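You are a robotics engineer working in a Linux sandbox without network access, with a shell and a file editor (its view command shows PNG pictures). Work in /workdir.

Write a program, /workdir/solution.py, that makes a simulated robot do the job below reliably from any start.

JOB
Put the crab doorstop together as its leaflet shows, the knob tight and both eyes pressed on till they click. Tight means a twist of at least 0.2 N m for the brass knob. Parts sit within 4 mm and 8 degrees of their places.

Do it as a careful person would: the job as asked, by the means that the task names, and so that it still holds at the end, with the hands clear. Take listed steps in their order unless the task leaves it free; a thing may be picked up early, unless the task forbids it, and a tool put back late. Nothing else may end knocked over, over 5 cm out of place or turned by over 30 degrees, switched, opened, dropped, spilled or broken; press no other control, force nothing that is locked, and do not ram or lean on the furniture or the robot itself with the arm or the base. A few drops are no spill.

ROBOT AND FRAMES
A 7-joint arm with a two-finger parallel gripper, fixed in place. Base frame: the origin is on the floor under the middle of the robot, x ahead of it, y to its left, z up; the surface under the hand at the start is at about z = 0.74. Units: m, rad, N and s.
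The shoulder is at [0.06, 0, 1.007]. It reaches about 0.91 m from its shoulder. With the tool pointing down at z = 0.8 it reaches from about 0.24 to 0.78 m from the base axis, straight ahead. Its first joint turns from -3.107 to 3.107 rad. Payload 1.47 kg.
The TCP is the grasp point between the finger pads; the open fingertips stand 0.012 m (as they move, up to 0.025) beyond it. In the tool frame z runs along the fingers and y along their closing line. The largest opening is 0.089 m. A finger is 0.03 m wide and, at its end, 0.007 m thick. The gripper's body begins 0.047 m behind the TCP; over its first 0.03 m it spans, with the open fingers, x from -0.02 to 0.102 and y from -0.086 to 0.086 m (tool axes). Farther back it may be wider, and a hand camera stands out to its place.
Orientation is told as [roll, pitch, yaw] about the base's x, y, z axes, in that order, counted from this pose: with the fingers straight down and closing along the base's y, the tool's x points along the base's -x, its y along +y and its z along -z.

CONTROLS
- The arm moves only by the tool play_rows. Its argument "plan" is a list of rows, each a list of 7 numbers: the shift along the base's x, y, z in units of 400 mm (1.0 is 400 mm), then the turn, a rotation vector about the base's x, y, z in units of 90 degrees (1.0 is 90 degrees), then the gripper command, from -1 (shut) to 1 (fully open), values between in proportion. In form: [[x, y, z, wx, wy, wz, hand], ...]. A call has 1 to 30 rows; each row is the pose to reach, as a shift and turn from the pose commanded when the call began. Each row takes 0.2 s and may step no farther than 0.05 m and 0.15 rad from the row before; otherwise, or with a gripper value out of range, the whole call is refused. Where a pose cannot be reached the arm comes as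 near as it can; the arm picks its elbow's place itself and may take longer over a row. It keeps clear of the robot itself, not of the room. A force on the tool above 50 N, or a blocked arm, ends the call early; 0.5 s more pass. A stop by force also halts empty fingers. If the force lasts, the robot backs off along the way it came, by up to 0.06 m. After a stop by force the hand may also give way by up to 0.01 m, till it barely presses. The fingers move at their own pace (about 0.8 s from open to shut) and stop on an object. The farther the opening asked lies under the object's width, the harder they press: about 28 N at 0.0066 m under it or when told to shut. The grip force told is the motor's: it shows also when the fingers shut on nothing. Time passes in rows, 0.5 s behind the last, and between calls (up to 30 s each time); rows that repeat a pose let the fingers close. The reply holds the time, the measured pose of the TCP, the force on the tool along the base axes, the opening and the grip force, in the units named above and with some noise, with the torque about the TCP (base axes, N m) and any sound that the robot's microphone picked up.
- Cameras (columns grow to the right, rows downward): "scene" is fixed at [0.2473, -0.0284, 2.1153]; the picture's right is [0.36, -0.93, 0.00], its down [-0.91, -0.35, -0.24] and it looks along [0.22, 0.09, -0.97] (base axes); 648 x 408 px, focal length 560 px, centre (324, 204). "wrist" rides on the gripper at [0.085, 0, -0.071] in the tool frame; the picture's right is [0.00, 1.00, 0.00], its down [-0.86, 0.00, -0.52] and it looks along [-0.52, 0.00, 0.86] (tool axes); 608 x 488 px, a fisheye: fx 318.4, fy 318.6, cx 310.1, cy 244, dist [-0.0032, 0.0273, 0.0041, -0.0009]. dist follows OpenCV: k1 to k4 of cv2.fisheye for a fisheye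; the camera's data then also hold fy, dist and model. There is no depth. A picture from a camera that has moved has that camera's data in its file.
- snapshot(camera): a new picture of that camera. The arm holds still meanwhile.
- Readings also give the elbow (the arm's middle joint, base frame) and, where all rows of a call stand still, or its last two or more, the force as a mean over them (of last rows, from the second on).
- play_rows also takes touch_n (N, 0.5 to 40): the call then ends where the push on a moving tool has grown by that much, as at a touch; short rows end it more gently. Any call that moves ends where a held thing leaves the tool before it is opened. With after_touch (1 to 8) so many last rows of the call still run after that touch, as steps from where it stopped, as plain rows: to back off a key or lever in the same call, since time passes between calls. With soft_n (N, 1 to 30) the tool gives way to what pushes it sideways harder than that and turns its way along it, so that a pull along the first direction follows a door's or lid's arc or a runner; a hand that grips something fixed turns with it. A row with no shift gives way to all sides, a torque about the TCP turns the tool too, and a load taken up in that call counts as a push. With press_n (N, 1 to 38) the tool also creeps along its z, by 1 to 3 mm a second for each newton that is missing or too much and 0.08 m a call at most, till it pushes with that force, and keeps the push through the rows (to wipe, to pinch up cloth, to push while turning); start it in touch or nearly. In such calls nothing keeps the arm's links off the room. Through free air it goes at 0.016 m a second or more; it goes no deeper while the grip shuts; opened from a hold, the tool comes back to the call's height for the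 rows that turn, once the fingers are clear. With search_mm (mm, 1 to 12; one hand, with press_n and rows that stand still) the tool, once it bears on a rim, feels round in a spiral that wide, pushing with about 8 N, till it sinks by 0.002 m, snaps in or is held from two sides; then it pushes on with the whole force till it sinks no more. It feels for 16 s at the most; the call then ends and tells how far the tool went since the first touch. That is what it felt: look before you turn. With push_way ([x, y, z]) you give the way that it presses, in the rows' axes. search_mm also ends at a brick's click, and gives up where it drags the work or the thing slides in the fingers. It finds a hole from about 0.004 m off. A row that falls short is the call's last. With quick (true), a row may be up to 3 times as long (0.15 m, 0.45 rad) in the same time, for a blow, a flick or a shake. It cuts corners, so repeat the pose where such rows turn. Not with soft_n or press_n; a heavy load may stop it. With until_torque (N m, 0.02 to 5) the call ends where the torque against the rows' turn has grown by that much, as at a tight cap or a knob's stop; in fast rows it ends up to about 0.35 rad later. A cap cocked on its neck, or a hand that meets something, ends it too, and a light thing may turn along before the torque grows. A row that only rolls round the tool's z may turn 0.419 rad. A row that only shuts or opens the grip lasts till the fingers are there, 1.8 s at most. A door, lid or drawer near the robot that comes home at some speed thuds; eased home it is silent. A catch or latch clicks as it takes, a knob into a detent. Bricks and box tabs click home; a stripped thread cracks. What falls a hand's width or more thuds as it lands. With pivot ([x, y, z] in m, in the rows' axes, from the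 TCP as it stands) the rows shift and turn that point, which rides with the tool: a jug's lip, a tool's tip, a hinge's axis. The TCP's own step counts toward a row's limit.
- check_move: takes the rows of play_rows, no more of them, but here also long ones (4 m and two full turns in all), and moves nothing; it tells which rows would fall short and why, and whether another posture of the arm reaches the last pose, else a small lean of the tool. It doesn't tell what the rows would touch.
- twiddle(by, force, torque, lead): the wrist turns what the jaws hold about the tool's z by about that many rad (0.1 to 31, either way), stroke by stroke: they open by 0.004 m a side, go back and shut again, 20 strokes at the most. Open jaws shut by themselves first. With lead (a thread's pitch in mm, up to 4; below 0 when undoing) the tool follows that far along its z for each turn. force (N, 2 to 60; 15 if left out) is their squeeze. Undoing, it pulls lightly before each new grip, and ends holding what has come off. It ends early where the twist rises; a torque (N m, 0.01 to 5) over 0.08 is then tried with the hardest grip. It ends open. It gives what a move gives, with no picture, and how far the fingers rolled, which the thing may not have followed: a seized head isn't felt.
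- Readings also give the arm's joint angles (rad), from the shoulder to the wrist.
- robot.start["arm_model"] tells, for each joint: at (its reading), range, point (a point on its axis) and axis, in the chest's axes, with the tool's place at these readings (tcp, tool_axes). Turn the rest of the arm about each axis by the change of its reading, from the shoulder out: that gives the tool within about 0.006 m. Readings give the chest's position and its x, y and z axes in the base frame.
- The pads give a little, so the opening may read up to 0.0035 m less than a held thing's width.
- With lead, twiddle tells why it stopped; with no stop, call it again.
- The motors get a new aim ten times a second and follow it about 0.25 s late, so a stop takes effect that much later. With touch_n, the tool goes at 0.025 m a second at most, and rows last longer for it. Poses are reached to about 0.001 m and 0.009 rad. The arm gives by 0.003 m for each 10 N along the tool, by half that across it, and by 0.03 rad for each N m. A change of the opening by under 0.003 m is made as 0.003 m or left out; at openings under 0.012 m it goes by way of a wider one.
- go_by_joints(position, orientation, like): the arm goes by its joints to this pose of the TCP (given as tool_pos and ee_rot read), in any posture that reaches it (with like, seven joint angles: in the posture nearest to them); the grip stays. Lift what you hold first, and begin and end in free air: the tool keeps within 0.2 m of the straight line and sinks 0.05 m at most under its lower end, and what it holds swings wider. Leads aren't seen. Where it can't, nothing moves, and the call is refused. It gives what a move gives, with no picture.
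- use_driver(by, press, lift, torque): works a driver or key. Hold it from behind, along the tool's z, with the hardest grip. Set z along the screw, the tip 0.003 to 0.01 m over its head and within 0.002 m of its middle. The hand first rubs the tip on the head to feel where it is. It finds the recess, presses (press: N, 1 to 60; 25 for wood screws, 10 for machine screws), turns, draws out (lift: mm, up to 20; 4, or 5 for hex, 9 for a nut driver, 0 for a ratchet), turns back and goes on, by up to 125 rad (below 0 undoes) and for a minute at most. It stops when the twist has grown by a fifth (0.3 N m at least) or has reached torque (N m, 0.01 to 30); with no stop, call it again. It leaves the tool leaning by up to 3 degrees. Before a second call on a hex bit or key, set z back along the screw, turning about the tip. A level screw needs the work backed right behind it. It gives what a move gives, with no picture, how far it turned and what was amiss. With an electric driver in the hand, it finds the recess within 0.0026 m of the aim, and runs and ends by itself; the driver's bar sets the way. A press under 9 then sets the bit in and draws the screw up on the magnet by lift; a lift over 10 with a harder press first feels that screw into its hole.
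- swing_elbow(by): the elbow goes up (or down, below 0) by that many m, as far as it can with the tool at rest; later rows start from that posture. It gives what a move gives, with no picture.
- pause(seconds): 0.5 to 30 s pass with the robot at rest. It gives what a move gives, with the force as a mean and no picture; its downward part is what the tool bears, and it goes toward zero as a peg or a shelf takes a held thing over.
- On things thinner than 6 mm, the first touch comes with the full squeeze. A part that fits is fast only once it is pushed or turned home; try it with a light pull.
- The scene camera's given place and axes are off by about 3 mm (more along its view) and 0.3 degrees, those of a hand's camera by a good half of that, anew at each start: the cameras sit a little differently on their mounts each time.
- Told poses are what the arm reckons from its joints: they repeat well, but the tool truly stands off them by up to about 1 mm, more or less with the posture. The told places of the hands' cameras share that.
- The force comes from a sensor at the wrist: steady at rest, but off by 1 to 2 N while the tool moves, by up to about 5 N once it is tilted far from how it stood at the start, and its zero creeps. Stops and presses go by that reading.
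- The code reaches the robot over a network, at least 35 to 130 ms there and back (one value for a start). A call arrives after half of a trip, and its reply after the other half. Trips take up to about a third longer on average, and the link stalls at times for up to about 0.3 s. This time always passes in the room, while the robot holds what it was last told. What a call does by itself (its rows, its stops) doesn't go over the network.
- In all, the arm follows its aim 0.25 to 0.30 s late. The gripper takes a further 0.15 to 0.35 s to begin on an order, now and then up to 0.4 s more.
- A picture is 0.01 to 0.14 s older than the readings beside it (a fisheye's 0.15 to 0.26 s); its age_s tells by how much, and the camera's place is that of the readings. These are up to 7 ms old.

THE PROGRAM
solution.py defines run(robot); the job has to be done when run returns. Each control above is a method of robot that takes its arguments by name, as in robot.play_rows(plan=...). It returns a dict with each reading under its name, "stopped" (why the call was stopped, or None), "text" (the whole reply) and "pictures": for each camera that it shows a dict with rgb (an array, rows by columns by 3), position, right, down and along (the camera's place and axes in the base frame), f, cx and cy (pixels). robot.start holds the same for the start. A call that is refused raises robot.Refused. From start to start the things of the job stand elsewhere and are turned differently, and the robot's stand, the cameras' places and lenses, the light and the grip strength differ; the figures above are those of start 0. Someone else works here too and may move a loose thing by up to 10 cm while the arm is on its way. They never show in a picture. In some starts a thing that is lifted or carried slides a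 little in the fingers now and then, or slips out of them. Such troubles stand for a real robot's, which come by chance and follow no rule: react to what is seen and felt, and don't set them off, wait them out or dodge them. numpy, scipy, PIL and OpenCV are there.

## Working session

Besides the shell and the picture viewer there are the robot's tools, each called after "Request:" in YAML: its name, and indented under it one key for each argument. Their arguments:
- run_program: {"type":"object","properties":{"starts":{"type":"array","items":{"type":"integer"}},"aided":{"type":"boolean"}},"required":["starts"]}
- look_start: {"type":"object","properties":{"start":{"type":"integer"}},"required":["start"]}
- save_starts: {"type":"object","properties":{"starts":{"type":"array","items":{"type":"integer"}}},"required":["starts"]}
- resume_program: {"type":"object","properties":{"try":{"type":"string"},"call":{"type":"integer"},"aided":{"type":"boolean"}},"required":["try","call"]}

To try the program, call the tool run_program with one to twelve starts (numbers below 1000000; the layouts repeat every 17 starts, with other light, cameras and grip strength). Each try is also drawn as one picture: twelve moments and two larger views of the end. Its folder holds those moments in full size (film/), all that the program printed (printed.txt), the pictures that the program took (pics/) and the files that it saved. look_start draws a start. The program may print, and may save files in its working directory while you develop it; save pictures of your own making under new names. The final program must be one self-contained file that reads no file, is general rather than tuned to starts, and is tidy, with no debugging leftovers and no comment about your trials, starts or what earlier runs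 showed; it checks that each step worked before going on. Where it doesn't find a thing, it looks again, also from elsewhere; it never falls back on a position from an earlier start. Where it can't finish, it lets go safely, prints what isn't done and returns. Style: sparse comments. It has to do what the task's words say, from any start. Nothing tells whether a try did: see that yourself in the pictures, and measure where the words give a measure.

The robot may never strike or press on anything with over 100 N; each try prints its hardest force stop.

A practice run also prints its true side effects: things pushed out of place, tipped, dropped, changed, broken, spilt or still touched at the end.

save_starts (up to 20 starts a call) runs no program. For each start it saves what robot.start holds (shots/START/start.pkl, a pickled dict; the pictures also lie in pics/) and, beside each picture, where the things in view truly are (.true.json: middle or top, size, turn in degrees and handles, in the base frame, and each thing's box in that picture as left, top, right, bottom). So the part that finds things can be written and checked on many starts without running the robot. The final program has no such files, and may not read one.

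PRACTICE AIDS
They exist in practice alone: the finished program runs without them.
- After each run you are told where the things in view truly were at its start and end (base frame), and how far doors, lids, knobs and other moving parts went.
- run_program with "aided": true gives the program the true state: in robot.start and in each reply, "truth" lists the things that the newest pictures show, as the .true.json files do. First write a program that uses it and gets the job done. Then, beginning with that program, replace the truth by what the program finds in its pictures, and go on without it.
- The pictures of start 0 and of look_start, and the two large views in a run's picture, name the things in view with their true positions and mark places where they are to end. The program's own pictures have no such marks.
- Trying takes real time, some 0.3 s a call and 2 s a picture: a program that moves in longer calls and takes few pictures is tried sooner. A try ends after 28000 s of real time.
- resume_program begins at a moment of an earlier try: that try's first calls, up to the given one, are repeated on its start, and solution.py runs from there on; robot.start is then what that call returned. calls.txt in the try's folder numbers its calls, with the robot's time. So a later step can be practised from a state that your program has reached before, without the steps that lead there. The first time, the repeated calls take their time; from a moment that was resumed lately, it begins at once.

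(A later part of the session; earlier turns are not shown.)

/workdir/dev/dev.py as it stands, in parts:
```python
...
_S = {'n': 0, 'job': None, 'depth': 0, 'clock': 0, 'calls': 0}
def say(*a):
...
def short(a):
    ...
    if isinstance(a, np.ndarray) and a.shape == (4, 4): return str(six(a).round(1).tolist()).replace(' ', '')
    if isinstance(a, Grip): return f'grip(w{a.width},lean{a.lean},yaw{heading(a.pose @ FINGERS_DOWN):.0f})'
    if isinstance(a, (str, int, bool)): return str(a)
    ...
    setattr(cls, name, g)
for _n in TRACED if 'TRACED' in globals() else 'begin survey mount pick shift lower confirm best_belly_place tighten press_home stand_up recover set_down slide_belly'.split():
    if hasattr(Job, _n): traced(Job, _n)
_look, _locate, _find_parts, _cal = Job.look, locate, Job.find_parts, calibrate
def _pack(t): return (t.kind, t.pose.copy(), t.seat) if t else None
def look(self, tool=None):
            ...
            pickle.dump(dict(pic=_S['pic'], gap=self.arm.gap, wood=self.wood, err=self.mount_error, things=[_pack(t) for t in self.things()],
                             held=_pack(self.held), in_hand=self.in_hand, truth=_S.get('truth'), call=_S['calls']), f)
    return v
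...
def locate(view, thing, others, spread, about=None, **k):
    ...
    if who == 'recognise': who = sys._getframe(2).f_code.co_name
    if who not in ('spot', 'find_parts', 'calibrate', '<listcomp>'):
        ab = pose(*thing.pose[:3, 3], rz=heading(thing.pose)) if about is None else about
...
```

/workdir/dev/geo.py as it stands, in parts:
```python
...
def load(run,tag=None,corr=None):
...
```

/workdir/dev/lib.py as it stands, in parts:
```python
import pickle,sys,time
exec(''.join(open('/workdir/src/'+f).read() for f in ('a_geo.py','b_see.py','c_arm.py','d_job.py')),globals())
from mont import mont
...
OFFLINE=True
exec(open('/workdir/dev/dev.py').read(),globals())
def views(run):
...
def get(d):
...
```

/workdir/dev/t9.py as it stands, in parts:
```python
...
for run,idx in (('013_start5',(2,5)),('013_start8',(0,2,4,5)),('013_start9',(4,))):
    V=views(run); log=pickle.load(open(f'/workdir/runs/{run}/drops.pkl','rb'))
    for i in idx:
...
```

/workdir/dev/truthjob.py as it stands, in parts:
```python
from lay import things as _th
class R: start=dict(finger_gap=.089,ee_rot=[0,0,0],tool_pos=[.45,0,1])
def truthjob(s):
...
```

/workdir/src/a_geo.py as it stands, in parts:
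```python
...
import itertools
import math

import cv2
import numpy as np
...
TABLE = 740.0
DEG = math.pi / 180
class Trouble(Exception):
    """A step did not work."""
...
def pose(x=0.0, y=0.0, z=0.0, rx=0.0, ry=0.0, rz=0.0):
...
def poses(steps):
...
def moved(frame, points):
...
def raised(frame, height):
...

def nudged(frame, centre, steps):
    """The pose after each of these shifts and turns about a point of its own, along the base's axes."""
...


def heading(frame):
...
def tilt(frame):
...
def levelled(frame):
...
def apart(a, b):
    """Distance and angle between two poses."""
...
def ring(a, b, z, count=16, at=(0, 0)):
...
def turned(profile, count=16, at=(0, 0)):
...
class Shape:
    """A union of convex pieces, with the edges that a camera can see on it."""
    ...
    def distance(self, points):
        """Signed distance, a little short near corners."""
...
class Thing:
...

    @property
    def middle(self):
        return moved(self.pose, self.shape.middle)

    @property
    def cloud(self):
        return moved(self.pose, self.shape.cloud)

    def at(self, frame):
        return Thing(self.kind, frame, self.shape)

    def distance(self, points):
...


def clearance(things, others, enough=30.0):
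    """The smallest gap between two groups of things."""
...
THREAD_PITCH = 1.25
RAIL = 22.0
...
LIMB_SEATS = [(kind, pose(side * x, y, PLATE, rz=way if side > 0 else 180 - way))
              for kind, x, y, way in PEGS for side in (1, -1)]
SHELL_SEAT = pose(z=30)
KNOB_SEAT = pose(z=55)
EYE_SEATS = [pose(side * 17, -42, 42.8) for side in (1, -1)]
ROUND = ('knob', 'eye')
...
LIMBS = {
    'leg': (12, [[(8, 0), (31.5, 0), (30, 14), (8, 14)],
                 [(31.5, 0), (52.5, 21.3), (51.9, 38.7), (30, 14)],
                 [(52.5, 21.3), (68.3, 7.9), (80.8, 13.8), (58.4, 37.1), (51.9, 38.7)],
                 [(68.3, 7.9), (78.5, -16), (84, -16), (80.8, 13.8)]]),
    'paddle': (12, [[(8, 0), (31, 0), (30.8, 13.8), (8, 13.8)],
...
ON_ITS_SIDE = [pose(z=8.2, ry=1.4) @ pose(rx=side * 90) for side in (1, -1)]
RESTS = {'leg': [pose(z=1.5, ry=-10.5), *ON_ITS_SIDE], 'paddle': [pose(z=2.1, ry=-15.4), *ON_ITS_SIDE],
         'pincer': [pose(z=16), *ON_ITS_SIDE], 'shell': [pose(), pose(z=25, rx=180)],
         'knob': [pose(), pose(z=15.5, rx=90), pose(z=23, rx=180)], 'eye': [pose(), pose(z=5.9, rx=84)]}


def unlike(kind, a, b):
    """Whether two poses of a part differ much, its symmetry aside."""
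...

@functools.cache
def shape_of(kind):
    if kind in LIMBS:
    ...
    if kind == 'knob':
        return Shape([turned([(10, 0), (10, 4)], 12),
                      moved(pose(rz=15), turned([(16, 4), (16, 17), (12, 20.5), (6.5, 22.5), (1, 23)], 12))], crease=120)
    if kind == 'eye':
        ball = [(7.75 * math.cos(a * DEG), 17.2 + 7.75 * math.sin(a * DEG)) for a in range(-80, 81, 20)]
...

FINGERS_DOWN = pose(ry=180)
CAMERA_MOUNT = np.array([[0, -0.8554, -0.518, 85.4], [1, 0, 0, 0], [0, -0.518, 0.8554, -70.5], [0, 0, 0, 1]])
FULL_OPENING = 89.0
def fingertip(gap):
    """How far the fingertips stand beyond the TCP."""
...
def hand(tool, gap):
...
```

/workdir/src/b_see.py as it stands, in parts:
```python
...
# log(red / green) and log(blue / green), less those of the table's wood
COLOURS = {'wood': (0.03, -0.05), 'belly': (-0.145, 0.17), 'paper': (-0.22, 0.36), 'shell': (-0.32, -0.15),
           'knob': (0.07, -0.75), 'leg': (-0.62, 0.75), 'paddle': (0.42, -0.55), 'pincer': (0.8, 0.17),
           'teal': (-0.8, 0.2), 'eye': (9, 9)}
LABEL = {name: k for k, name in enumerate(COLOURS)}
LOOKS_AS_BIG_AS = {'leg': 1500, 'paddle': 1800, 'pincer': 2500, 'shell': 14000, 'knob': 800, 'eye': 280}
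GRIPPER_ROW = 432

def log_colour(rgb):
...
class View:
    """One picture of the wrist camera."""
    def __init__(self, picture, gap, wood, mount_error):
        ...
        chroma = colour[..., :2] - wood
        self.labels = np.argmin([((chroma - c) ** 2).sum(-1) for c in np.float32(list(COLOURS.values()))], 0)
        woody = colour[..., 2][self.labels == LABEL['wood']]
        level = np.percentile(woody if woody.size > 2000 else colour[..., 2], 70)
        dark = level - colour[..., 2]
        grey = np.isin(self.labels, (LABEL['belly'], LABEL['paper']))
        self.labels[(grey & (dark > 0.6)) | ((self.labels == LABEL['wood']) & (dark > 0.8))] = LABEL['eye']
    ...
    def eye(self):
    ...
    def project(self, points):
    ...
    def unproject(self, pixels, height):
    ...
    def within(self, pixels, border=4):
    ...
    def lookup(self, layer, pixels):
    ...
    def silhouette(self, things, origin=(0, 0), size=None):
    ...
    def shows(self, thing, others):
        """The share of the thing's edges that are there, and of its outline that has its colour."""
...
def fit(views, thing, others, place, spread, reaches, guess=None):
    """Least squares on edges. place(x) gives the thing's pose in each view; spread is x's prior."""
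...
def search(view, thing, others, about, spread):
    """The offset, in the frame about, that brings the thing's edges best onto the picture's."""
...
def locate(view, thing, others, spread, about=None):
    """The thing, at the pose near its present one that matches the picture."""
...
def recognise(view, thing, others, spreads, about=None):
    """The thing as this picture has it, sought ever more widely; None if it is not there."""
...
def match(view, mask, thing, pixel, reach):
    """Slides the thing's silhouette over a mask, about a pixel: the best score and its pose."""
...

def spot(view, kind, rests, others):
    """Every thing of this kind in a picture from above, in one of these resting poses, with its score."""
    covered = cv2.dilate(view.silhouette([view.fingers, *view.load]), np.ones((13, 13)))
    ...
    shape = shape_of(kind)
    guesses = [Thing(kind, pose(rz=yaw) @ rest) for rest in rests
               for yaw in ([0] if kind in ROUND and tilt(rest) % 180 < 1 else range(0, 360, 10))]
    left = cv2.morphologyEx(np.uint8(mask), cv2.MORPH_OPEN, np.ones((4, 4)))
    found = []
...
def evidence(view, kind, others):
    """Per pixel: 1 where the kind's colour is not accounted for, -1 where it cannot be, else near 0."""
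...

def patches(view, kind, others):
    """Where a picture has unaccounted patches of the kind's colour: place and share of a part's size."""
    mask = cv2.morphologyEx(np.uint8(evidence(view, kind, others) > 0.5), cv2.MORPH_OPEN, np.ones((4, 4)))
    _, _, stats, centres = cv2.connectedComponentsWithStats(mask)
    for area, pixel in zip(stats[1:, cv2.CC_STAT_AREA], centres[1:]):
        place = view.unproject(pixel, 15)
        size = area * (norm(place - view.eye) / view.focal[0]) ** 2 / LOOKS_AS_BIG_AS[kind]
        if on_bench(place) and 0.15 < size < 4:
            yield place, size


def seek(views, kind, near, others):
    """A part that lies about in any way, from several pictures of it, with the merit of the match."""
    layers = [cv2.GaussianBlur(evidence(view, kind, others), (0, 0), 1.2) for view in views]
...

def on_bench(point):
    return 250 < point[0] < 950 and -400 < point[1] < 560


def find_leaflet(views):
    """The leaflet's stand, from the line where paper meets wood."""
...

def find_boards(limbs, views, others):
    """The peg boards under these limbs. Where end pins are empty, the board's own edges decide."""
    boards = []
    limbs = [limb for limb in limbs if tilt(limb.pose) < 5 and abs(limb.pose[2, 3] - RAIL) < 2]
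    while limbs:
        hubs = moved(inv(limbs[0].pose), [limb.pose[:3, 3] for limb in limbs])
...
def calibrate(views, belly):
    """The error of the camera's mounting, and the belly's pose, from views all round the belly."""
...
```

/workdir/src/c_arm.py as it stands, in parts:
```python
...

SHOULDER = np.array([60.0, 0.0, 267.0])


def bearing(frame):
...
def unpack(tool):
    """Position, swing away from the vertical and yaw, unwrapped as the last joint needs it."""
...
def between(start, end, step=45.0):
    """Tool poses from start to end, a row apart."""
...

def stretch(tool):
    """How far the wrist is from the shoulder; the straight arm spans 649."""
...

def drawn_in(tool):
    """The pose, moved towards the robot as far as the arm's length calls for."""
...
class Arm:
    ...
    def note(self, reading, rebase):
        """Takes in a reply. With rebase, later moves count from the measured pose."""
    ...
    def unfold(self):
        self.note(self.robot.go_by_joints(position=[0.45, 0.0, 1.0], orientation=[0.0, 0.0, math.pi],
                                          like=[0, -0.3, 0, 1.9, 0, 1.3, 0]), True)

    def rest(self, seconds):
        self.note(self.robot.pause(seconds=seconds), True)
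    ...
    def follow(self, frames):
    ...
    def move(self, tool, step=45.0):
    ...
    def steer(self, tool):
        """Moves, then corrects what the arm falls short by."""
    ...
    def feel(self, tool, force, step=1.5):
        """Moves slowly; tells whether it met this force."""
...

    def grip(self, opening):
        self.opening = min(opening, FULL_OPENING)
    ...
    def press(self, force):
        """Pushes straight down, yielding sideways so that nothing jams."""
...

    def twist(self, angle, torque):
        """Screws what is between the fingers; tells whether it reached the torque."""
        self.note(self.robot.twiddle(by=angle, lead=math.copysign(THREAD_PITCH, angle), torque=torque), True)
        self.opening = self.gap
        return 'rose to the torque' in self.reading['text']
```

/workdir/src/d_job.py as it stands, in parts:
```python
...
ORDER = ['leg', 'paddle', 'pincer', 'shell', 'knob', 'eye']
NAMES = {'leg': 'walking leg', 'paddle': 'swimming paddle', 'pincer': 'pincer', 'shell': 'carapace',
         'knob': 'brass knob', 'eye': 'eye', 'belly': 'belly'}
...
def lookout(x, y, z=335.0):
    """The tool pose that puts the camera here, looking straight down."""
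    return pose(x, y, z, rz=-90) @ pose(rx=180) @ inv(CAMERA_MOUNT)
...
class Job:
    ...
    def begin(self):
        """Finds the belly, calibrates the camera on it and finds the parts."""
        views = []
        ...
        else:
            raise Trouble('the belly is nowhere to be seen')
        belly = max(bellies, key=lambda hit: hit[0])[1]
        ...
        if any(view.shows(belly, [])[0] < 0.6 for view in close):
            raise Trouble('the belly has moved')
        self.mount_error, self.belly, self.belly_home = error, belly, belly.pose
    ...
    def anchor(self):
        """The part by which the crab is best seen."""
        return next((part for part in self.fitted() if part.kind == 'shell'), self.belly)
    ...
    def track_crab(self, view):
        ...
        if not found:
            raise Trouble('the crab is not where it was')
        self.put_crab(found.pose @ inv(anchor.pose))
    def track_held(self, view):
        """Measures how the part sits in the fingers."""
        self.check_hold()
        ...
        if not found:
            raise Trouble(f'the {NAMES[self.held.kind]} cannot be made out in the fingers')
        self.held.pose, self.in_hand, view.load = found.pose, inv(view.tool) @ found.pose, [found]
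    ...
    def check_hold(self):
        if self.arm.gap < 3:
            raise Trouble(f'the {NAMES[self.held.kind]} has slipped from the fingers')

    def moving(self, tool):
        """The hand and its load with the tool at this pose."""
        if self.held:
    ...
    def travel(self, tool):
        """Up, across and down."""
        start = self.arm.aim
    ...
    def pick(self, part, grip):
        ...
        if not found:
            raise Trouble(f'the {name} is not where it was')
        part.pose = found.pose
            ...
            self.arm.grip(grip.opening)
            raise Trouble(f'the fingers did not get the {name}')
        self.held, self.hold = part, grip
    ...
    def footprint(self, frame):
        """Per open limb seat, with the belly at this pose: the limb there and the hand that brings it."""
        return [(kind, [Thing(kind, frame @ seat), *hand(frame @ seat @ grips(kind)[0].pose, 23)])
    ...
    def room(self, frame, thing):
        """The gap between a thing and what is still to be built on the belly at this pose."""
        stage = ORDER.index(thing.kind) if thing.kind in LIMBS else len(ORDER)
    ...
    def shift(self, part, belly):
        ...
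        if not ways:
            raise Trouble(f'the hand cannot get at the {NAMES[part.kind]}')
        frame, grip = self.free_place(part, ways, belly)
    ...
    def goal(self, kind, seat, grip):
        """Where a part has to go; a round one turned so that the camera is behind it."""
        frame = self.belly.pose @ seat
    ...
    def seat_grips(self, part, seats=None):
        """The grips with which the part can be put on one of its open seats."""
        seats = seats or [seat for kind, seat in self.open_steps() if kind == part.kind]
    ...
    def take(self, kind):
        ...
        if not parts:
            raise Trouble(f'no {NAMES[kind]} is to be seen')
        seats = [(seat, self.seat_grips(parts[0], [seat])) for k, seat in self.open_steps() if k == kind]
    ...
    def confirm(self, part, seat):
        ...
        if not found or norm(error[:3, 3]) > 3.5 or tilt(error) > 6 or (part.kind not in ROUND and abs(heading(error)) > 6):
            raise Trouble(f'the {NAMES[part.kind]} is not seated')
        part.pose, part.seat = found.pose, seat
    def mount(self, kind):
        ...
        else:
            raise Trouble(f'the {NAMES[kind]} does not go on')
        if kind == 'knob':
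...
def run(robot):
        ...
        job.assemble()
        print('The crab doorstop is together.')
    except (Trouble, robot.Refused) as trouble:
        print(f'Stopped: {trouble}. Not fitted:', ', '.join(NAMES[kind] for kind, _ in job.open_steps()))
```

```bash
cd /workdir; cp -r src src_ctx3; python - <<'E'
import re
s=open('src/b_see.py').read()
s=s.replace("""COLOURS = {'wood': (0.03, -0.05), 'belly': (-0.145, 0.17), 'paper': (-0.22, 0.36), 'shell': (-0.32, -0.15),
           'knob': (0.07, -0.75), 'leg': (-0.62, 0.75), 'paddle': (0.42, -0.55), 'pincer': (0.8, 0.17),
           'teal': (-0.8, 0.2), 'eye': (9, 9)}
LABEL = {name: k for k, name in enumerate(COLOURS)}
""","""COLOURS = {'wood': (0.03, -0.05), 'belly': (-0.145, 0.17), 'paper': (-0.22, 0.36), 'shell': (-0.32, -0.15),
           'knob': (0.07, -0.75), 'leg': (-0.62, 0.75), 'paddle': (0.42, -0.55), 'pincer': (0.8, 0.17),
           'teal': (-0.8, 0.2), 'eye': (9, 9)}
GLOSSY = {'paddle': (0.34, -0.1), 'pincer': (0.45, 0.2), 'shell': (-0.28, 0.02)}
LABEL = {name: k for k, name in enumerate(COLOURS)}
""")
s=s.replace("""        self.labels = np.argmin([((chroma - c) ** 2).sum(-1) for c in np.float32(list(COLOURS.values()))], 0)
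""","""        misfit = [((chroma - c) ** 2).sum(-1) for c in np.float32([*COLOURS.values(), *GLOSSY.values()])]
        self.labels = np.array([LABEL[name] for name in (*COLOURS, *GLOSSY)])[np.argmin(misfit, 0)]
""")
a=s.index('def seek('); b=s.index('def on_bench')
s=s[:a]+'''def likely_poses(views, layers, kind, near):
    """Poses in which a part near this place would show its colour where the pictures have it."""
    def support(places):
        return np.mean([view.lookup(layer, view.project(places)) for view, layer in zip(views, layers)], 0)

    def score(frames):
        placed = points @ frames[:, :3, :3].transpose(0, 2, 1) + frames[:, None, :3, 3]
        return support(placed).mean(1) + 0.05 * np.minimum(placed[..., 2].min(1) + 1, 0)

    shape, rng = shape_of(kind), np.random.default_rng(0)
    reach = shape.radius + 16
    room = np.mgrid[-reach:reach:3, -reach:reach:3, 2:80:3].reshape(3, -1).T + (*near[:2], 0)
    room = room[support(room) > 0.6]
    if len(room) < 10:
        return
    points = shape.middle + rng.uniform(-1, 1, (60000, 3)) * np.ptp(shape.cloud, axis=0) / 2
    points = points[abs(shape.distance(points) + 1) < 0.6][:150]
    centre = points.mean(0)
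    families = [(np.array([pose(rz=yaw) @ rest for yaw in range(0, 360, 10)]), np.array([1, 1, 0, 0, 0, 1]), 2)
                for rest in RESTS[kind]]
    families.append((poses(np.c_[np.zeros((5000, 3)), Rotation.random(5000, 0).as_rotvec() / DEG]), np.ones(6), 8))
    for frames, free, count in families:
        frames[:, :3, 3] += (room.mean(0) - frames[:, :3, :3] @ centre - frames[:, :3, 3]) * free[:3]
        frames = frames[np.argsort(-score(frames))[:6 * count]]
        for scale in (6, 6, 4, 4, 3, 3, 2, 2, 1, 1):
            steps = np.vstack([np.zeros(6), rng.normal(size=(40, 6))]) * free * scale * (1, 1, 1, 2, 2, 2)
            trials = np.array([nudged(frame, centre, steps) for frame in frames])
            frames = trials[np.arange(len(frames)), score(trials.reshape(-1, 4, 4)).reshape(len(frames), -1).argmax(1)]
        rivals = []
        for frame in frames[np.argsort(-score(frames))]:
            if len(rivals) < count and all(unlike(kind, frame, rival) for rival in rivals):
                rivals.append(frame)
                yield frame, free


def seek(views, kind, near, others):
    """A part that lies about in any way, from several pictures of it, with the merit of the match."""
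    def overlap(view, layer, thing):
        inside = view.silhouette([thing]) > 0
        around = cv2.dilate(np.uint8(inside), np.ones((15, 15))) > inside
        hits = (layer[inside] > 0.5).sum()
        return hits / (hits + 1 - layer[inside].clip(max=0).sum() + (layer[around] > 0.5).sum())

    def settle(frame, free):
        def place(x):
            return [nudged(frame, centre, x[None])[0]] * len(views)

        x = fit(views, Thing(kind, frame), others, place, free * (3, 3, 3, 6, 6, 6) + 0.01, (6, 4, 2.5, 1.5, 1.5))
        thing = Thing(kind, place(x)[0])
        merit = np.mean([view.shows(thing, others)[0] + overlap(view, layer, thing) for view, layer in zip(views, layers)])
        return merit / 2 + 0.02 * (free.sum() < 6), thing

    layers = [cv2.GaussianBlur(evidence(view, kind, others), (0, 0), 1.0) for view in views]
    centre, rng = shape_of(kind).middle, np.random.default_rng(0)
    ranked = [settle(frame, free) for frame, free in likely_poses(views, layers, kind, near)]
    for count in (3, 2, 1):
        ranked = sorted(ranked, key=lambda result: -result[0])[:count]
        for k, (_, thing) in enumerate(ranked):
            starts = nudged(thing.pose, centre, rng.normal(size=(5, 6)) * (1.5, 1.5, 3, 5, 5, 3))
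            ranked[k] = max([ranked[k]] + [settle(start, np.ones(6)) for start in starts], key=lambda result: result[0])
    return ranked[0] if ranked else (0, None)


'''+s[b:]
open('src/b_see.py','w').write(s)
s=open('src/a_geo.py').read()
s=s.replace("""        return Shape([turned([(10, 0), (10, 4)], 12),
                      moved(pose(rz=15), turned([(16, 4), (16, 17), (12, 20.5), (6.5, 22.5), (1, 23)], 12))], crease=120)
""","""        head = turned([(16, 4), (16, 17), (12, 20.5), (6.5, 22.5), (1, 23)], 12)
        return Shape([turned([(10, 0), (10, 4)], 12), moved(pose(rz=15), head)], [(ring(4, 4, 0, 8), -1)], 120)
""")
open('src/a_geo.py','w').write(s)
E
cd dev; (python t8.py 013_start5 013_start9 > /tmp/a.txt 2>&1 &) ; python t8.py 013_start8; sleep 100; cat /tmp/a.txt
```

```text
leg     patches 3 near 3 merit 0.90 err [ 0.4 -1.5 -0.4] tilt 98/97 yaw -165/-164.0 [0.9  0.83 0.92] 4s
pincer  patches 3 near 6 merit 0.89 err [ 0.2  0.9 -1.4] tilt 91/90 yaw 177/175.0 [0.84 0.82 0.76] 4s
paddle  patches 4 near 10 merit 0.94 err [ 0.2 -0.2 -0.7] tilt 140/140 yaw 84/84.0 [0.93 0.77 0.97] 4s
leg     patches 3 near 8 merit 0.86 err [ 0.1 -0.2 -3. ] tilt 1/0 yaw -169/-169.0 [0.78 0.93 0.99] 3s
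leg     patches 6 near 17 merit 0.92 err [ 1.  -0.3 -1.7] tilt 43/43 yaw 97/96.0 [0.88 0.94 0.91] 4s
pincer  patches 2 near 8 merit 0.83 err [ 0.3 -0.2 -1.4] tilt 1/0 yaw -164/-164.0 [0.78 0.91 0.88] 4s
paddle  patches 4 near 2 merit 0.87 err [-0.4 -0.4 -1.1] tilt 15/15 yaw 84/84.0 [0.89 0.82 0.79] 4s
shell   patches 4 near 11 merit 0.92 err [-0.4  0.   0.1] tilt 6/6 yaw -94/-93.0 [0.86 0.89 0.84] 5s
leg     patches 3 near 7 merit 0.90 err [1.1 1.9 0. ] tilt 92/90 yaw 173/173.0 [0.95 0.98 0.71] 4s
pincer  patches 3 near 4 merit 0.94 err [-0.3 -0.6 -0.7] tilt 79/79 yaw 116/117.0 [0.94 0.91 0.87] 4s
paddle  patches 2 near 6 merit 0.90 err [ 1.2  0.7 -0.1] tilt 52/54 yaw -147/-147.0 [0.86 0.88 0.86] 4s
leg     patches 4 near 3 merit 0.91 err [ 1.4 -1.7 -0.5] tilt 92/90 yaw 179/-180.0 [0.82 0.89 0.9 ] 4s
eye     patches 38 near 2 merit 0.98 err [-0.  -0.3  0.2] tilt 84/85 yaw -139/-122.0 [1. 1. 1.] 3s
knob    patches 5 near 2 merit 0.93 err [0.6 0.3 1.4] tilt 10/167 yaw -79/-34.0 [0.93 0.79 1.  ] 3s
leg     patches 7 near 6 merit 0.95 err [ 1.3  0.9 -0.5] tilt 93/92 yaw 156/155.0 [0.97 1.   0.96] 4s
pincer  patches 3 near 8 merit 0.95 err [ 0.1  1.1 -0.1] tilt 81/81 yaw -165/-166.0 [0.9  0.88 1.  ] 4s
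paddle  patches 2 near 1 merit 0.92 err [ 0.8  0.5 -1. ] tilt 1/0 yaw -149/-149.0 [0.88 0.88 0.87] 4s
shell   patches 4 near 7 merit 0.93 err [ -2.6  -3.4 -20.8] tilt 166/13 yaw 97/-83.0 [0.83 0.85 0.95] 5s
leg     patches 3 near 9 merit 0.85 err [ 1.4  0.7 -1.1] tilt 0/0 yaw -172/-172.0 [0.94 0.93 0.94] 4s
pincer  patches 3 near 1 merit 0.95 err [1.6 0.5 0.2] tilt 102/104 yaw 178/177.0 [0.94 0.94 0.9 ] 4s
paddle  patches 2 near 2 merit 0.93 err [ 1.2 -0.2  0.5] tilt 6/6 yaw -164/-164.0 [0.96 0.91 0.94] 4s
leg     patches 4 near 13 merit 0.92 err [0.8 2.7 1. ] tilt 103/104 yaw -145/-146.0 [0.94 1.   0.9 ] 4s
knob    patches 4 near 3 merit 0.92 err [ 1.2  0.5 -0.7] tilt 3/0 yaw 155/-72.0 [0.82 0.96 0.93] 3s
leg     patches 6 near 2 merit 0.92 err [2.1 0.8 0.3] tilt 90/90 yaw -76/-75.0 [0.89 0.78 0.96] 4s
pincer  patches 3 near 5 merit 0.93 err [ 1.7  0.4 -0.2] tilt 115/113 yaw -108/-107.0 [0.87 0.92 0.9 ] 4s
paddle  patches 3 near 1 merit 0.87 err [ 1.2  1.3 -0.2] tilt 1/0 yaw -153/-154.0 [0.79 0.76 0.81] 4s
shell   patches 4 near 10 merit 0.97 err [1.1 0.5 0.5] tilt 0/0 yaw -106/-106.0 [0.9  0.94 0.92] 6s
```

```bash
cd /workdir; sed -n '/by.: -31/,+12p' runs/012_start1/trace.txt | cut -c1-220; grep -h -E "press_n" runs/011*/trace.txt runs/010*/trace.txt | cut -c1-260 | head; grep -n "F \[" runs/012_start3/trace.txt | head -8 | cut -c1-200; ls runs/012_start1; head -c 600 runs/012_start1/calls.txt
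```

```text
[285   655]   twiddle {'by': -31, 'lead': -1.25, 'torque': 1} z 87.6 F [-0.1  0.2 -0.5] Tz 0.0 gap 0.0451 fingers rolled: -17.977 | strokes: 6
[286   656]   TROUBLE the brass knob does not run on its thread
[286   656] recover
[288   659]  survey
[289   662]   play_rows {} z 202.1 F [ 0.   0.5 -0.2] Tz -0.01 gap 0.0 stopped in row 15: the held thing left the tool
[289   662]   TROUBLE the arm stopped: stopped in row 15: the held thing left the tool; the commanded pose is now the measured one
[289   662] recover
[292   667]  survey
[301   678]   v48 track_crab shell[697.9,27.0,30.0,0.0,-0.0,-90.0] d [ 2.8  -0.46  0.01  0.   -0.   -0.9 ] shows [0.21 0.  ] 192
[301   678]   v48 track_crab shell[686.2,31.2,29.9,0.0,0.0,-88.0] d [ -1.54 -12.14  -0.05   0.     0.     1.16] shows [0.2 0. ] 200
[310   693]   found belly[610.1,-94.9,-0.7,-0.1,-0.1,-169.6] leaflet[819.2,1.6,0.0,0.0,0.0,-0.5] board[528.8,267.0,0.0,-0.0,-0.0,-150.8] board[574.7,-227.5,0.0,0.0,0.0,176.0] eye[699.2,-308.3,0.0,0.0,0.0,0.2] eye[805.2,-
[310   693] mount knob
[310   693]  shift knob[699.4,507.7,15.5,82.1,43.6,43.6] [610.1,-94.9,-0.7,-0.1,-0.1,-169.6]
[  1   676] play_rows {'push_way': [0, 0, -1], 'press_n': 12, 'soft_n': 1} z 74.4 F [-0.6  0.1 12.4] Tz 0.0 gap 0.0156 
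[  2   679] play_rows {'push_way': [0, 0, -1], 'press_n': 20, 'soft_n': 1} z 73.0 F [ 0.4  0.4 19.7] Tz -0.02 gap 0.0156 heard: snap
1:[  1     4] go_by_joints {'position': [0.45, 0.0, 1.0], 'orientation': [0.0, 0.0, 3.141592653589793], 'like': [0, -0.3, 0, 1.9, 0, 1.3, 0]} z 259.7 F [ 0.5  0.2 -0.2] Tz -0.01 gap 0.0888 
12:[ 26    56]    play_rows {'touch_n': 6} z 70.4 F [0.3 0.4 0. ] Tz -0.01 gap 0.0216 
16:[ 39    73]   play_rows {'touch_n': 6} z 45.7 F [0.1 0.1 0. ] Tz 0.0 gap 0.0216 
21:[ 47    85]   play_rows {'touch_n': 5} z 49.2 F [-0.7 -0.3 -0.3] Tz 0.01 gap 0.012 stopped in row 7: touch
26:[ 55    94]   play_rows {'touch_n': 5} z 49.6 F [-0.7 -0.4  0.5] Tz 0.02 gap 0.012 stopped in row 7: touch
31:[ 63   104]   play_rows {'touch_n': 5} z 49.5 F [-0.6 -0.5 -0.6] Tz 0.03 gap 0.012 stopped in row 8: touch
41:[ 88   140]   play_rows {'touch_n': 4} z 32.3 F [0.8 1.1 1.7] Tz 0.01 gap 0.012 
calls.txt
film
film.png
pics
printed.txt
solution.py
trace.txt
views.pkl
1 3.5 s go_by_joints
2 4.6 s pause
3 5.6 s play_rows
4 7.4 s play_rows
5 8.8 s pause
6 8.9 s snapshot
7 11.0 s play_rows
8 12.4 s pause
9 12.5 s snapshot
10 14.4 s play_rows
11 15.8 s pause
12 15.9 s snapshot
13 21.7 s play_rows
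14 23.1 s pause
15 23.2 s snapshot
16 27.1 s play_rows
17 28.5 s pause
18 28.6 s snapshot
19 32.5 s play_rows
20 33.9 s pause
21 34.0 s snapshot
22 44.2 s play_rows
23 45.6 s pause
24 45.7 s snapshot
25 47.0 s play_rows
26 48.0 s play_rows
27 49.0 s play_rows
28 51.4 s play_rows
29 52.9 s play_rows
30 55.1 s play_rows
31 56.9 s play_rows
32 58.2 s play_rows
33 59.6 s p
```

```bash
cd /workdir; python - <<'E'
s=open('src/a_geo.py').read()
s=s.replace("import math\n","import math\nimport re\n")
s=s.replace("""def nudged(""","""def backed(tool, distance):
    return tool @ pose(z=-distance)


def nudged(""")
s=s.replace("""'pincer': [pose(z=16), *ON_ITS_SIDE], 'shell': [pose(), pose(z=25, rx=180)],
         'knob': [pose(), pose(z=15.5, rx=90), pose(z=23, rx=180)], 'eye': [pose(), pose(z=5.9, rx=84)]}
""","""'pincer': [pose(z=16), *ON_ITS_SIDE], 'shell': [pose()],
         'knob': [pose(), pose(z=15.5, rx=90), pose(z=23, rx=180)], 'eye': [pose(), pose(z=5.9, rx=84)]}
""")
s=s.replace("""@functools.cache
def shape_of(""","""def unspun(frame):
    \"\"\"A round part's pose, turned about its axis so that its x is level.\"\"\"
    return frame @ pose(rz=math.atan2(-frame[2, 0], frame[2, 1]) / DEG)


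@functools.cache
def shape_of(""")
s=s.replace("""    def at(self, frame):
        return Thing(self.kind, frame, self.shape)
""","""    @property
    def bottom(self):
        return self.cloud[:, 2].min()

    def at(self, frame):
        return Thing(self.kind, frame, self.shape)
""")
open('src/a_geo.py','w').write(s)

s=open('src/b_see.py').read()
s=s.replace("""        dark = level - colour[..., 2]
        grey""","""        self.dark = dark = level - colour[..., 2]
        grey""")
a=s.index('def patches('); b=s.index('def likely_poses')
s=s[:a]+'''def patches(view, kind, others):
    """Where a picture has unaccounted patches of the kind's colour, and how odd they would be for the part."""
    mask = cv2.morphologyEx(np.uint8(evidence(view, kind, others) > 0.5), cv2.MORPH_OPEN, np.ones((4, 4)))
    count, blobs, stats, centres = cv2.connectedComponentsWithStats(mask)
    for k in range(1, count):
        place = view.unproject(centres[k], 15)
        size = stats[k, cv2.CC_STAT_AREA] * (norm(place - view.eye) / view.focal[0]) ** 2 / LOOKS_AS_BIG_AS[kind]
        if on_bench(place) and 0.1 < size < 4:
            paleness = max(0, 1.3 - np.median(view.dark[blobs == k])) if kind == 'eye' else 0
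            yield place, abs(math.log(size)) + 5 * paleness


'''+s[b:]
s=s.replace("""            if len(rivals) < count and all(unlike(kind, frame, rival) for rival in rivals):
""","""            possible = kind != 'shell' or tilt(frame) < 60
            if possible and len(rivals) < count and all(unlike(kind, frame, rival) for rival in rivals):
""")
s=s.replace("""        merit = np.mean([view.shows(thing, others)[0] + overlap(view, layer, thing) for view, layer in zip(views, layers)])
        return merit / 2 + 0.02 * (free.sum() < 6), thing
""","""        merit = np.mean([view.shows(thing, others)[0] + overlap(view, layer, thing) + bore(view, thing)
                         for view, layer in zip(views, layers)])
        return merit / 2 + 0.02 * (free.sum() < 6), thing
""")
s=s.replace("""    def settle(frame, free):
""","""    def bore(view, thing):
        \"\"\"The knob's outline is much the same either way up, but its dark bore tells.\"\"\"
        if kind != 'knob' or moved(inv(thing.pose), view.eye)[2] > -60:
            return 0
        darkness = view.lookup(view.dark, view.project(moved(thing.pose, np.vstack([(0, 0, 0), ring(7, 7, 0)]))))
        return 0.25 if darkness[0] > np.median(darkness) + 0.4 else -0.25

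    def settle(frame, free):
""")
s=s.replace("""    return ranked[0] if ranked else (0, None)
""","""    if not ranked or ranked[0][0] < 0.72:
        return None
    thing = ranked[0][1]
    frame = raised(thing.pose, max(0, -thing.bottom))
    if kind in ROUND:
        frame = unspun(frame) if tilt(frame) > 12 else pose(*frame[:2, 3], frame[2, 3] * (frame[2, 3] > 3))
    return thing.at(frame)
""")
s=s.replace('"""A part that lies about in any way, from several pictures of it, with the merit of the match."""','"""A part that lies about in any way, from several pictures of it; None if it is not there."""')
s=s.replace("""    return 250 < point[0] < 950 and -400 < point[1] < 560
""","""    return 250 < point[0] < 950 and -420 < point[1] < 475


class Ground:
    \"\"\"A chart of where the table is bare or bears only known things.\"\"\"
    CELL = 4
    SPOTS = np.moveaxis(np.mgrid[300:900:CELL, -440:520:CELL, 0:1], 0, -1)[:, :, 0]

    def __init__(self, views, things):
        known = np.zeros(self.SPOTS.shape[:2], bool)
        for view in views:
            covered = cv2.dilate(view.silhouette(things), np.ones((9, 9))) > 0
            pixels = view.project(self.SPOTS)
            known |= view.within(pixels) & view.lookup(covered | (view.labels == LABEL['wood']), pixels)
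        self.known = cv2.medianBlur(np.uint8(known), 3)

    def cells(self, points):
        return ((points[..., :2] - self.SPOTS[0, 0, :2]) / self.CELL).round().astype(np.int32)

    def lookup(self, chart, points):
        cells = np.clip(self.cells(points), 0, np.array(chart.shape) - 1)
        return chart[cells[..., 0], cells[..., 1]]

    def gaps(self, things):
        \"\"\"A chart of the distance to these things and to unknown ground.\"\"\"
        free = self.known.copy()
        free[[0, -1]] = free[:, [0, -1]] = 0
        for thing in things:
            for corners in thing.shape.corners:
                cv2.fillConvexPoly(free, cv2.convexHull(self.cells(moved(thing.pose, corners))[:, ::-1]), 0)
        return cv2.distanceTransform(free, cv2.DIST_L2, 5) * self.CELL
""")
s=s.replace("""def find_boards(limbs, views, others):
    \"\"\"The peg boards under these limbs. Where end pins are empty, the board's own edges decide.\"\"\"
    boards = []
    limbs = [limb for limb in limbs if tilt(limb.pose) < 5 and abs(limb.pose[2, 3] - RAIL) < 2]
""","""def racked(part):
    return part.kind in LIMBS and tilt(part.pose) < 5 and abs(part.pose[2, 3] - RAIL) < 2.5


def find_boards(limbs, views, others):
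    \"\"\"The peg boards under these limbs. Where end pins are empty, the board's own edges decide.\"\"\"
    boards = []
""")
open('src/b_see.py','w').write(s)

s=open('src/c_arm.py').read()
a=s.index('def stretch'); b=s.index('def drawn_in')
s=s[:a]+'''def wrist(tool):
    """Where the wrist's axes cross."""
    shoulder = moved(inv(tool), SHOULDER)
    return moved(tool, (*shoulder[:2] * 76 / norm(shoulder[:2]), -247))


def stretch(tool):
    """How far the wrist is from the shoulder; the straight arm spans 649."""
    return norm(wrist(tool) - SHOULDER)


def in_reach(tool):
    return (230 < stretch(tool) < 640 and 230 < stretch(backed(tool, 55)) < 645 and abs(wrist(tool)[1]) < 460
            and 12 < unpack(tool)[5] - bearing(tool) < 348)


'''+s[b:]
s=s.replace("""    def rest(self""","""    def contorted(self):
        return abs(self.reading['joint angles'][0] / DEG - bearing(self.tool)) > 75

    def rest(self""")
s=s.replace("""    def grip(self""","""    def lift(self, height, limit):
        \"\"\"Goes up; tells whether the tool came free with less than this pull.\"\"\"
        return not self.feel(drawn_in(raised(self.aim, height)), limit, 5)

    def grip(self""")
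a=s.index('    def twist')
s=s[:a]+'''    def twist(self, angle, torque):
        """Screws what is between the fingers; tells by how much, and whether it reached the torque."""
        rolled = 0.0
        while abs(angle - rolled) > 1:
            rest = float(np.clip(angle - rolled, -31, 31))
            self.note(self.robot.twiddle(by=rest, lead=math.copysign(THREAD_PITCH, angle), torque=torque), True)
            self.opening = self.gap
            text = self.reading['text']
            step = float(re.search(r'fingers rolled: (\\S+)', text)[1])
            rolled += step
            if 'stopped:' in text or abs(step) < 0.5:
                return rolled, 'rose to the torque' in text
        return rolled, False
'''
s=s.replace("""        self.note(self.robot.go_by_joints(position=[0.45, 0.0, 1.0], orientation=[0.0, 0.0, math.pi],
                                          like=[0, -0.3, 0, 1.9, 0, 1.3, 0]), True)
""","""        self.note(self.robot.go_by_joints(position=(HOME[:3, 3] / 1000 + (0, 0, TABLE / 1000)).tolist(),
                                          orientation=[0.0, 0.0, math.pi], like=[0, -0.3, 0, 1.9, 0, 1.3, 0]), True)
""")
s=s.replace("SHOULDER = np.array([60.0, 0.0, 267.0])\n","SHOULDER = np.array([60.0, 0.0, 267.0])\nHOME = pose(450, 0, 260, rz=180) @ FINGERS_DOWN\n")
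open('src/c_arm.py','w').write(s)
E
cat > src/d_grip.py <<'E'


# ---------------------------------------------------------------- grips

# Where a limb can be pinched: across its faces (x, z), and across its edges (x, z, slope, width).
FACE_SITES = {'leg': [(24, 7), (41, 19), (55, 30), (68, 19), (79, -4)],
              'paddle': [(24, 7), (46, 12), (59, -7), (72, 10), (60, 20)],
              'pincer': [(24, 7), (48, -6), (52, 28), (74, 2), (70, 34)]}
EDGE_SITES = {'leg': [(41.5, 18.5, -43, 11.7), (77.5, -2, 14, 10.5), (65, 20, 47, 14.5), (19, 7, 90, 14)],
              'paddle': [(60, 8, -43, 43), (60, 6, 88, 44), (19, 7, 90, 14)],
              'pincer': [(69, 17, -41, 57), (58, 13, 95, 58), (18, 7, 90, 14)]}
# How far the fingertips go past a site, and how far it is off the pads' middle.
BITES = [(12, 0), (8, 0), (8, 8), (8, -8), (4.5, 0), (4.5, 10.5), (4.5, -10.5)]


class Grip:
    """The tool's pose in a part's frame. The less awkward, the better it holds."""

    def __init__(self, frame, width, room, awkward):
        self.pose, self.width, self.opening, self.awkward = frame, width, width + room, awkward

    def handy(self, frame):
        """Whether the hand points down enough and is above the table, with the part at this pose."""
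        tool = frame @ self.pose
        if tool[2, 2] > -0.48:
            return False
        fingers, body = hand(tool, self.opening)
        return min(fingers.bottom, hand(tool, self.width)[0].bottom) > 0.7 and body.bottom > 12

    def clears(self, part):
        """Whether the fingers get round the part and meet it only with their pads."""
        tool = part.pose @ self.pose
        return (clearance(hand(tool, self.opening), [part], 1) >= 1
                and clearance(hand(tool, self.width + 3)[:1], [part], 0) > -0.3)


def top_grip(point, floor, width, room, yaw, lean):
    """The hand round a point of an upright part, the lowest fingertip corner at a given height."""
    depth, sin, cos = point[2] - floor, abs(math.sin(lean * DEG)), math.cos(lean * DEG)
    inset = min(15, depth / (2 * sin + 1e-9))
    back = (depth - inset * sin) / cos
    return Grip(pose(*point, rz=yaw) @ FINGERS_DOWN @ pose(ry=lean)
                @ pose(np.sign(lean) * (15 - inset), 0, back - fingertip(width)), width, room, abs(lean))


@functools.cache
def grips(kind):
    """Ways to take an upright part, the best first."""
    if kind in LIMBS:
        return [top_grip((34, 0, 12), 1, LIMBS[kind][0], 9, 0, lean) for lean in (0, -4, -7, -10, 8, 16, 24)]
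    if kind == 'belly':
        return [top_grip((0, 0, 60), 47, 8, 14, yaw, 0) for yaw in (270, 180, 0)]
    if kind == 'shell':
        return [top_grip((0, 0, 21), 12.5, width, 12, yaw, lean) for lean in (0, 7, 14, 21, 28, 35)
                for yaw, width in ((0, 38), (180, 38), (270, 52), (90, 52))]
    point, floor, width, room = ((0, 0, 14), 4.5, 31, 12) if kind == 'knob' else ((0, 0, 17), 3, 15.5, 9)
    return [top_grip(point, floor, width, room, 180 + yaw, lean) for lean in (0, 7, 14, 21, 28, 35, 42)
            for yaw in sorted(range(-150, 151, 30), key=abs)]


@functools.cache
def pinches(kind):
    """Ways to take a part from any side."""
    if kind in LIMBS:
        sites = [(pose(x, 0, z), LIMBS[kind][0]) for x, z in FACE_SITES[kind]]
        sites += [(pose(x, 0, z, ry=-slope) @ pose(rz=90), width) for x, z, slope, width in EDGE_SITES[kind]]
    elif kind in ROUND:
        height, width = (10.5, 31) if kind == 'knob' else (16.5, 15.5)
        sites = [(pose(z=height, rz=yaw), width) for yaw in range(0, 180, 30)]
    else:
        return []
    middle = shape_of(kind).cloud.mean(0)
    return [Grip(site @ pose(ry=angle) @ pose(rz=flip) @ pose(-aside, 0, depth - fingertip(width)), width, 10,
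                 0.4 * norm(site[:3, 3] - middle) + 0.5 * abs(aside) + 2 * (12 - depth))
            for site, width in sites for angle in range(0, 360, 15) for flip in (0, 180) for depth, aside in BITES]


def turning_grips(kind, start, end):
    """The grips that can take a part from one pose to another, whatever its heading, the best first."""
    def cost(grip):
        return grip.awkward + max(180 - tilt(frame @ grip.pose) for frame in (start, end))

    if max(tilt(start), tilt(end)) < 30:
        yield from (grip for grip in grips(kind) if grip.handy(start) and grip.handy(end))
    handy = [grip for grip in pinches(kind) if grip.handy(start) and grip.handy(end)]
    yield from (grip for grip in sorted(handy, key=cost) if grip.clears(Thing(kind, start)))


def first(count, items):
    return list(itertools.islice(items, count))
E
git mv 2>/dev/null; rm src/d_job.py
cat > src/e_job.py <<'E'


# ---------------------------------------------------------------- the job

STEPS = LIMB_SEATS + [('shell', SHELL_SEAT), ('knob', KNOB_SEAT)] + [('eye', seat) for seat in EYE_SEATS]
ORDER = ['leg', 'paddle', 'pincer', 'shell', 'knob', 'eye']
NAMES = {'leg': 'walking leg', 'paddle': 'swimming paddle', 'pincer': 'pincer', 'shell': 'carapace',
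         'knob': 'brass knob', 'eye': 'eye', 'belly': 'belly'}
# How far above its seat a part first meets its peg, stud or pin, and how high it may come to rest on it.
ENTRY = {'leg': 13, 'paddle': 13, 'pincer': 13, 'shell': 40, 'knob': 15, 'eye': 8}
LANDING = {'leg': 2, 'paddle': 2, 'pincer': 2, 'shell': 2, 'knob': 10, 'eye': 4.5}
KNOB_TORQUE = 0.3

# How widely a pose is sought: x, y, z and the three turns.
ON_TABLE = [(2.5, 2.5, 0.3, 0.1, 0.1, 2), (5, 5, 4, 3, 6, 5)]
IN_HAND = [(1, 0.5, 0.5, 0.2, 0.2, 0.4), (5, 0.5, 5, 0.4, 8, 0.4), (8, 0.5, 8, 0.4, 20, 0.4)]
IN_PINCH = [(2, 1.5, 1.5, 2, 2, 3), (5, 2, 5, 6, 15, 8)]
ON_SEAT = [(1, 1, 1, 1.5, 1.5, 2), (4, 4, 5, 5, 5, 5)]
CRAB = [(1.5, 1.5, 0.4, 0.01, 0.01, 1), (6, 6, 0.4, 0.01, 0.01, 5)]


def lookout(x, y, z=335.0):
    """The tool pose that puts the camera here, looking straight down."""
    return pose(x, y, z, rz=-90) @ pose(rx=180) @ inv(CAMERA_MOUNT)


LOOKOUTS = [lookout(586, y) for y in (-200, 40, 280)]
MORE_LOOKOUTS = [lookout(*place) for place in ((680, 240, 290), (690, 0, 300), (680, -230, 290),
                                               (480, -120, 300), (480, 130, 300), (560, 380, 300))]


class Bench:
    """What is known of the things on the table, and the looking that finds it out."""

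    def __init__(self, robot):
        self.arm = Arm(robot)
        self.wood = self.ground = None
        self.mount_error = np.eye(4)
        self.belly = self.leaflet = None
        self.held = self.in_hand = self.hold = None
        self.parts, self.boards, self.lost = [], [], []

    def things(self, *without):
        every = [self.belly, self.leaflet, *self.boards, *self.parts]
        return [t for t in every if t and t is not self.held and t not in without]

    def loose(self):
        return [part for part in self.parts if part.seat is None and part is not self.held]

    def fitted(self):
        return [part for part in self.parts if part.seat is not None]

    def missing(self, *kinds):
        return sum(kind in kinds for kind, _ in STEPS) - sum(part.kind in kinds for part in self.parts)

    def lose(self, part):
        if part in self.parts:
            self.parts.remove(part)
            self.lost.append(part)

    def moving(self, tool):
        """The hand and its load with the tool at this pose."""
        if self.held:
            return hand(tool, self.hold.width) + [self.held.at(tool @ self.in_hand)]
        return hand(tool, self.arm.opening)

    def travel(self, tool):
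        """Up, across and down."""
        if self.arm.contorted() and not self.held and tool is not HOME:
            self.travel(HOME)
            self.arm.unfold()
        start = self.arm.aim
        for height in (125, 150, 180, 220, 260):
            top = [raised(end, max(0, height - end[2, 3])) for end in (start, tool)]
            across = between(*top)
            if all(clearance(self.moving(row), self.things(), 8) >= 8 for row in across):
                break
        up = between(start, top[0], 30) if top[0][2, 3] > start[2, 3] else []
        down = between(top[1], tool, 30) if top[1][2, 3] > tool[2, 3] else []
        self.arm.follow([drawn_in(row) for row in up + across + down])

    def look(self, tool=None):
        if tool is not None:
            self.travel(tool)
        self.arm.rest(0.8)
        picture = self.arm.robot.snapshot(camera='wrist')['pictures']['wrist']
        if self.wood is None:
            self.wood = np.median(log_colour(picture['rgb'])[60:290, 150:460, :2], (0, 1))
        view = View(picture, self.arm.gap, self.wood, self.mount_error)
        if self.held:
            view.load = [self.held.at(view.tool @ self.in_hand)]
        return view

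    def look_round(self, place, height):
        """Three close pictures of a place, from different sides."""
        views = []
        for yaw in (70, 180, 290):
            tool = drawn_in(pose(*place[:2], height, rz=yaw + bearing(pose(*place))) @ pose(40) @ FINGERS_DOWN)
            while clearance(hand(tool, FULL_OPENING), self.things(), 10) < 10:
                tool = pose(-10) @ tool
            views.append(self.look(tool))
        return views

    def begin(self):
        """Finds the belly, calibrates the camera on it and finds the parts."""
        views = []
        for tool in LOOKOUTS + MORE_LOOKOUTS:
            views.append(self.look(tool))
            if len(views) >= len(LOOKOUTS):
                self.leaflet = find_leaflet(views)
                bellies = [hit for view in views for hit in spot(view, 'belly', pose(), self.things())]
                if bellies:
                    break
        else:
            raise Trouble('the belly is nowhere to be seen')
        belly = max(bellies, key=lambda hit: hit[0])[1]
        close = self.look_round(belly.middle, 112)
        error, belly.pose = calibrate(views + close, belly)
        for view in views + close:
            view.frame = view.told @ error
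        if any(view.shows(belly, [])[0] < 0.6 for view in close):
            raise Trouble('the belly has moved')
        self.mount_error, self.belly = error, belly
        self.find_parts(views)

    def survey(self):
        views = [self.look(tool) for tool in LOOKOUTS]
        self.leaflet = find_leaflet(views) or self.leaflet
        self.find_crab(views)
        for part in [part for part in self.loose() if not self.still_there(part, views)]:
            self.lose(part)
        self.find_parts(views)

    def still_there(self, part, views):
        for view in sorted(views, key=lambda view: norm(view.eye - part.middle))[:2]:
            others = self.things(part) + view.load
            edges, colour = view.shows(locate(view, part, others, (1, 1, 0.01, 0.01, 0.01, 0.5)), others)
            if edges > 0.6 and colour > 0.5:
                return True
        return False

    def find_crab(self, views):
        anchor = self.anchor()
        try:
            self.track_crab(min(views, key=lambda view: norm(view.eye - self.belly.middle)))
        except Trouble:
            hits = [hit for view in views for hit in spot(view, anchor.kind, pose(z=anchor.pose[2, 3]), [])]
            if not hits:
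                raise
            self.put_crab(max(hits, key=lambda hit: hit[0])[1].pose @ inv(anchor.pose))
        view = min(views, key=lambda view: norm(view.eye - self.belly.middle))
        for part in self.fitted():
            edges, colour = view.shows(part, self.things(part) + view.load)
            if 0 < edges < 0.5 and colour < 0.3:
                self.lose(part)

    def find_parts(self, views):
        """Looks for the parts that are not accounted for, from more places if need be."""
        as_laid_out = ORDER if self.ground is None else LIMBS if self.missing(*LIMBS) > 2 else ()
        fresh, searched = views, []
        for tool in MORE_LOOKOUTS + [None]:
            for kind in as_laid_out:
                self.find_laid_out(kind, fresh)
            if self.ground and not self.held:
                for kind in ORDER:
                    self.find_strays(kind, fresh, searched)
            if not self.missing(*ORDER) or self.held or tool is None:
                break
            fresh = [self.look(tool)]
            views = views + fresh
        limbs = [part for part in self.loose()
                 if racked(part) and all(board.distance(part.pose[:3, 3]) > 4 for board in self.boards)]
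        boards = find_boards(limbs, views, self.parts)
        self.boards = boards + [board for board in self.boards if clearance([board], boards) > 0]
        if self.ground is None or not self.missing(*ORDER):
            self.ground, self.lost = Ground(views, self.things(self.leaflet)), []

    def find_laid_out(self, kind, views):
        """Finds limbs on their boards, and other parts that stand on the table."""
        rest = pose(z=RAIL if kind in LIMBS else 0)
        hits = [(merit - norm(thing.middle - view.eye) / 2000, thing) for view in views if self.missing(kind)
                for merit, thing in spot(view, kind, rest, self.things(*self.boards))]
        for _, thing in sorted(hits, key=lambda hit: -hit[0]):
            twin = any(norm(thing.middle - other.middle) < 10 for other in self.things())
            if self.missing(kind) and not twin and clearance([thing], self.things(*self.boards)) > -3:
                self.parts.append(thing)

    def find_strays(self, kind, views, searched):
        """Takes a close look at the likeliest patches of a missing part's colour."""
        last_seen = [part.middle for part in self.lost if part.kind == kind] or [self.belly.middle]
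        leads = [(oddness + min(norm((place - at)[:2]) for at in last_seen) / 100
                  + 2 * (not self.ground.lookup(self.ground.known, place)), place)
                 for view in views if self.missing(kind) for place, oddness in patches(view, kind, self.things())]
        for doubt, place in sorted(leads, key=lambda lead: lead[0]):
            new = all(norm(place - at) > 35 for other, at in searched if other == kind)
            if self.missing(kind) and new and doubt < 5 and len(searched) < 6:
                thing = seek(self.look_round(place, 135), kind, place, self.things())
                if thing:
                    self.parts.append(thing)
                else:
                    searched.append((kind, place))

    def anchor(self):
        """The part by which the crab is best seen."""
        return next((part for part in self.fitted() if part.kind == 'shell'), self.belly)

    def put_crab(self, change):
        for part in [self.belly, *self.fitted()]:
            part.pose = change @ part.pose

    def track_crab(self, view):
        anchor = self.anchor()
        level = anchor.at(raised(levelled(anchor.pose), 0 if anchor is self.belly else SHELL_SEAT[2, 3]))
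        found = recognise(view, level, self.things(anchor) + view.load, CRAB)
        if not found:
            raise Trouble('the crab is not where it was')
        self.put_crab(found.pose @ inv(anchor.pose))

    def check_hold(self):
        if self.arm.gap < 3:
            raise Trouble(f'the {NAMES[self.held.kind]} has slipped from the fingers')

    def track_held(self, view):
        """Measures how the part sits in the fingers."""
        self.check_hold()
        spreads = IN_HAND if self.hold in grips(self.held.kind) else IN_PINCH
        found = recognise(view, view.load[0], [], spreads, view.tool @ pose(z=10))
        if not found:
            raise Trouble(f'the {NAMES[self.held.kind]} cannot be made out in the fingers')
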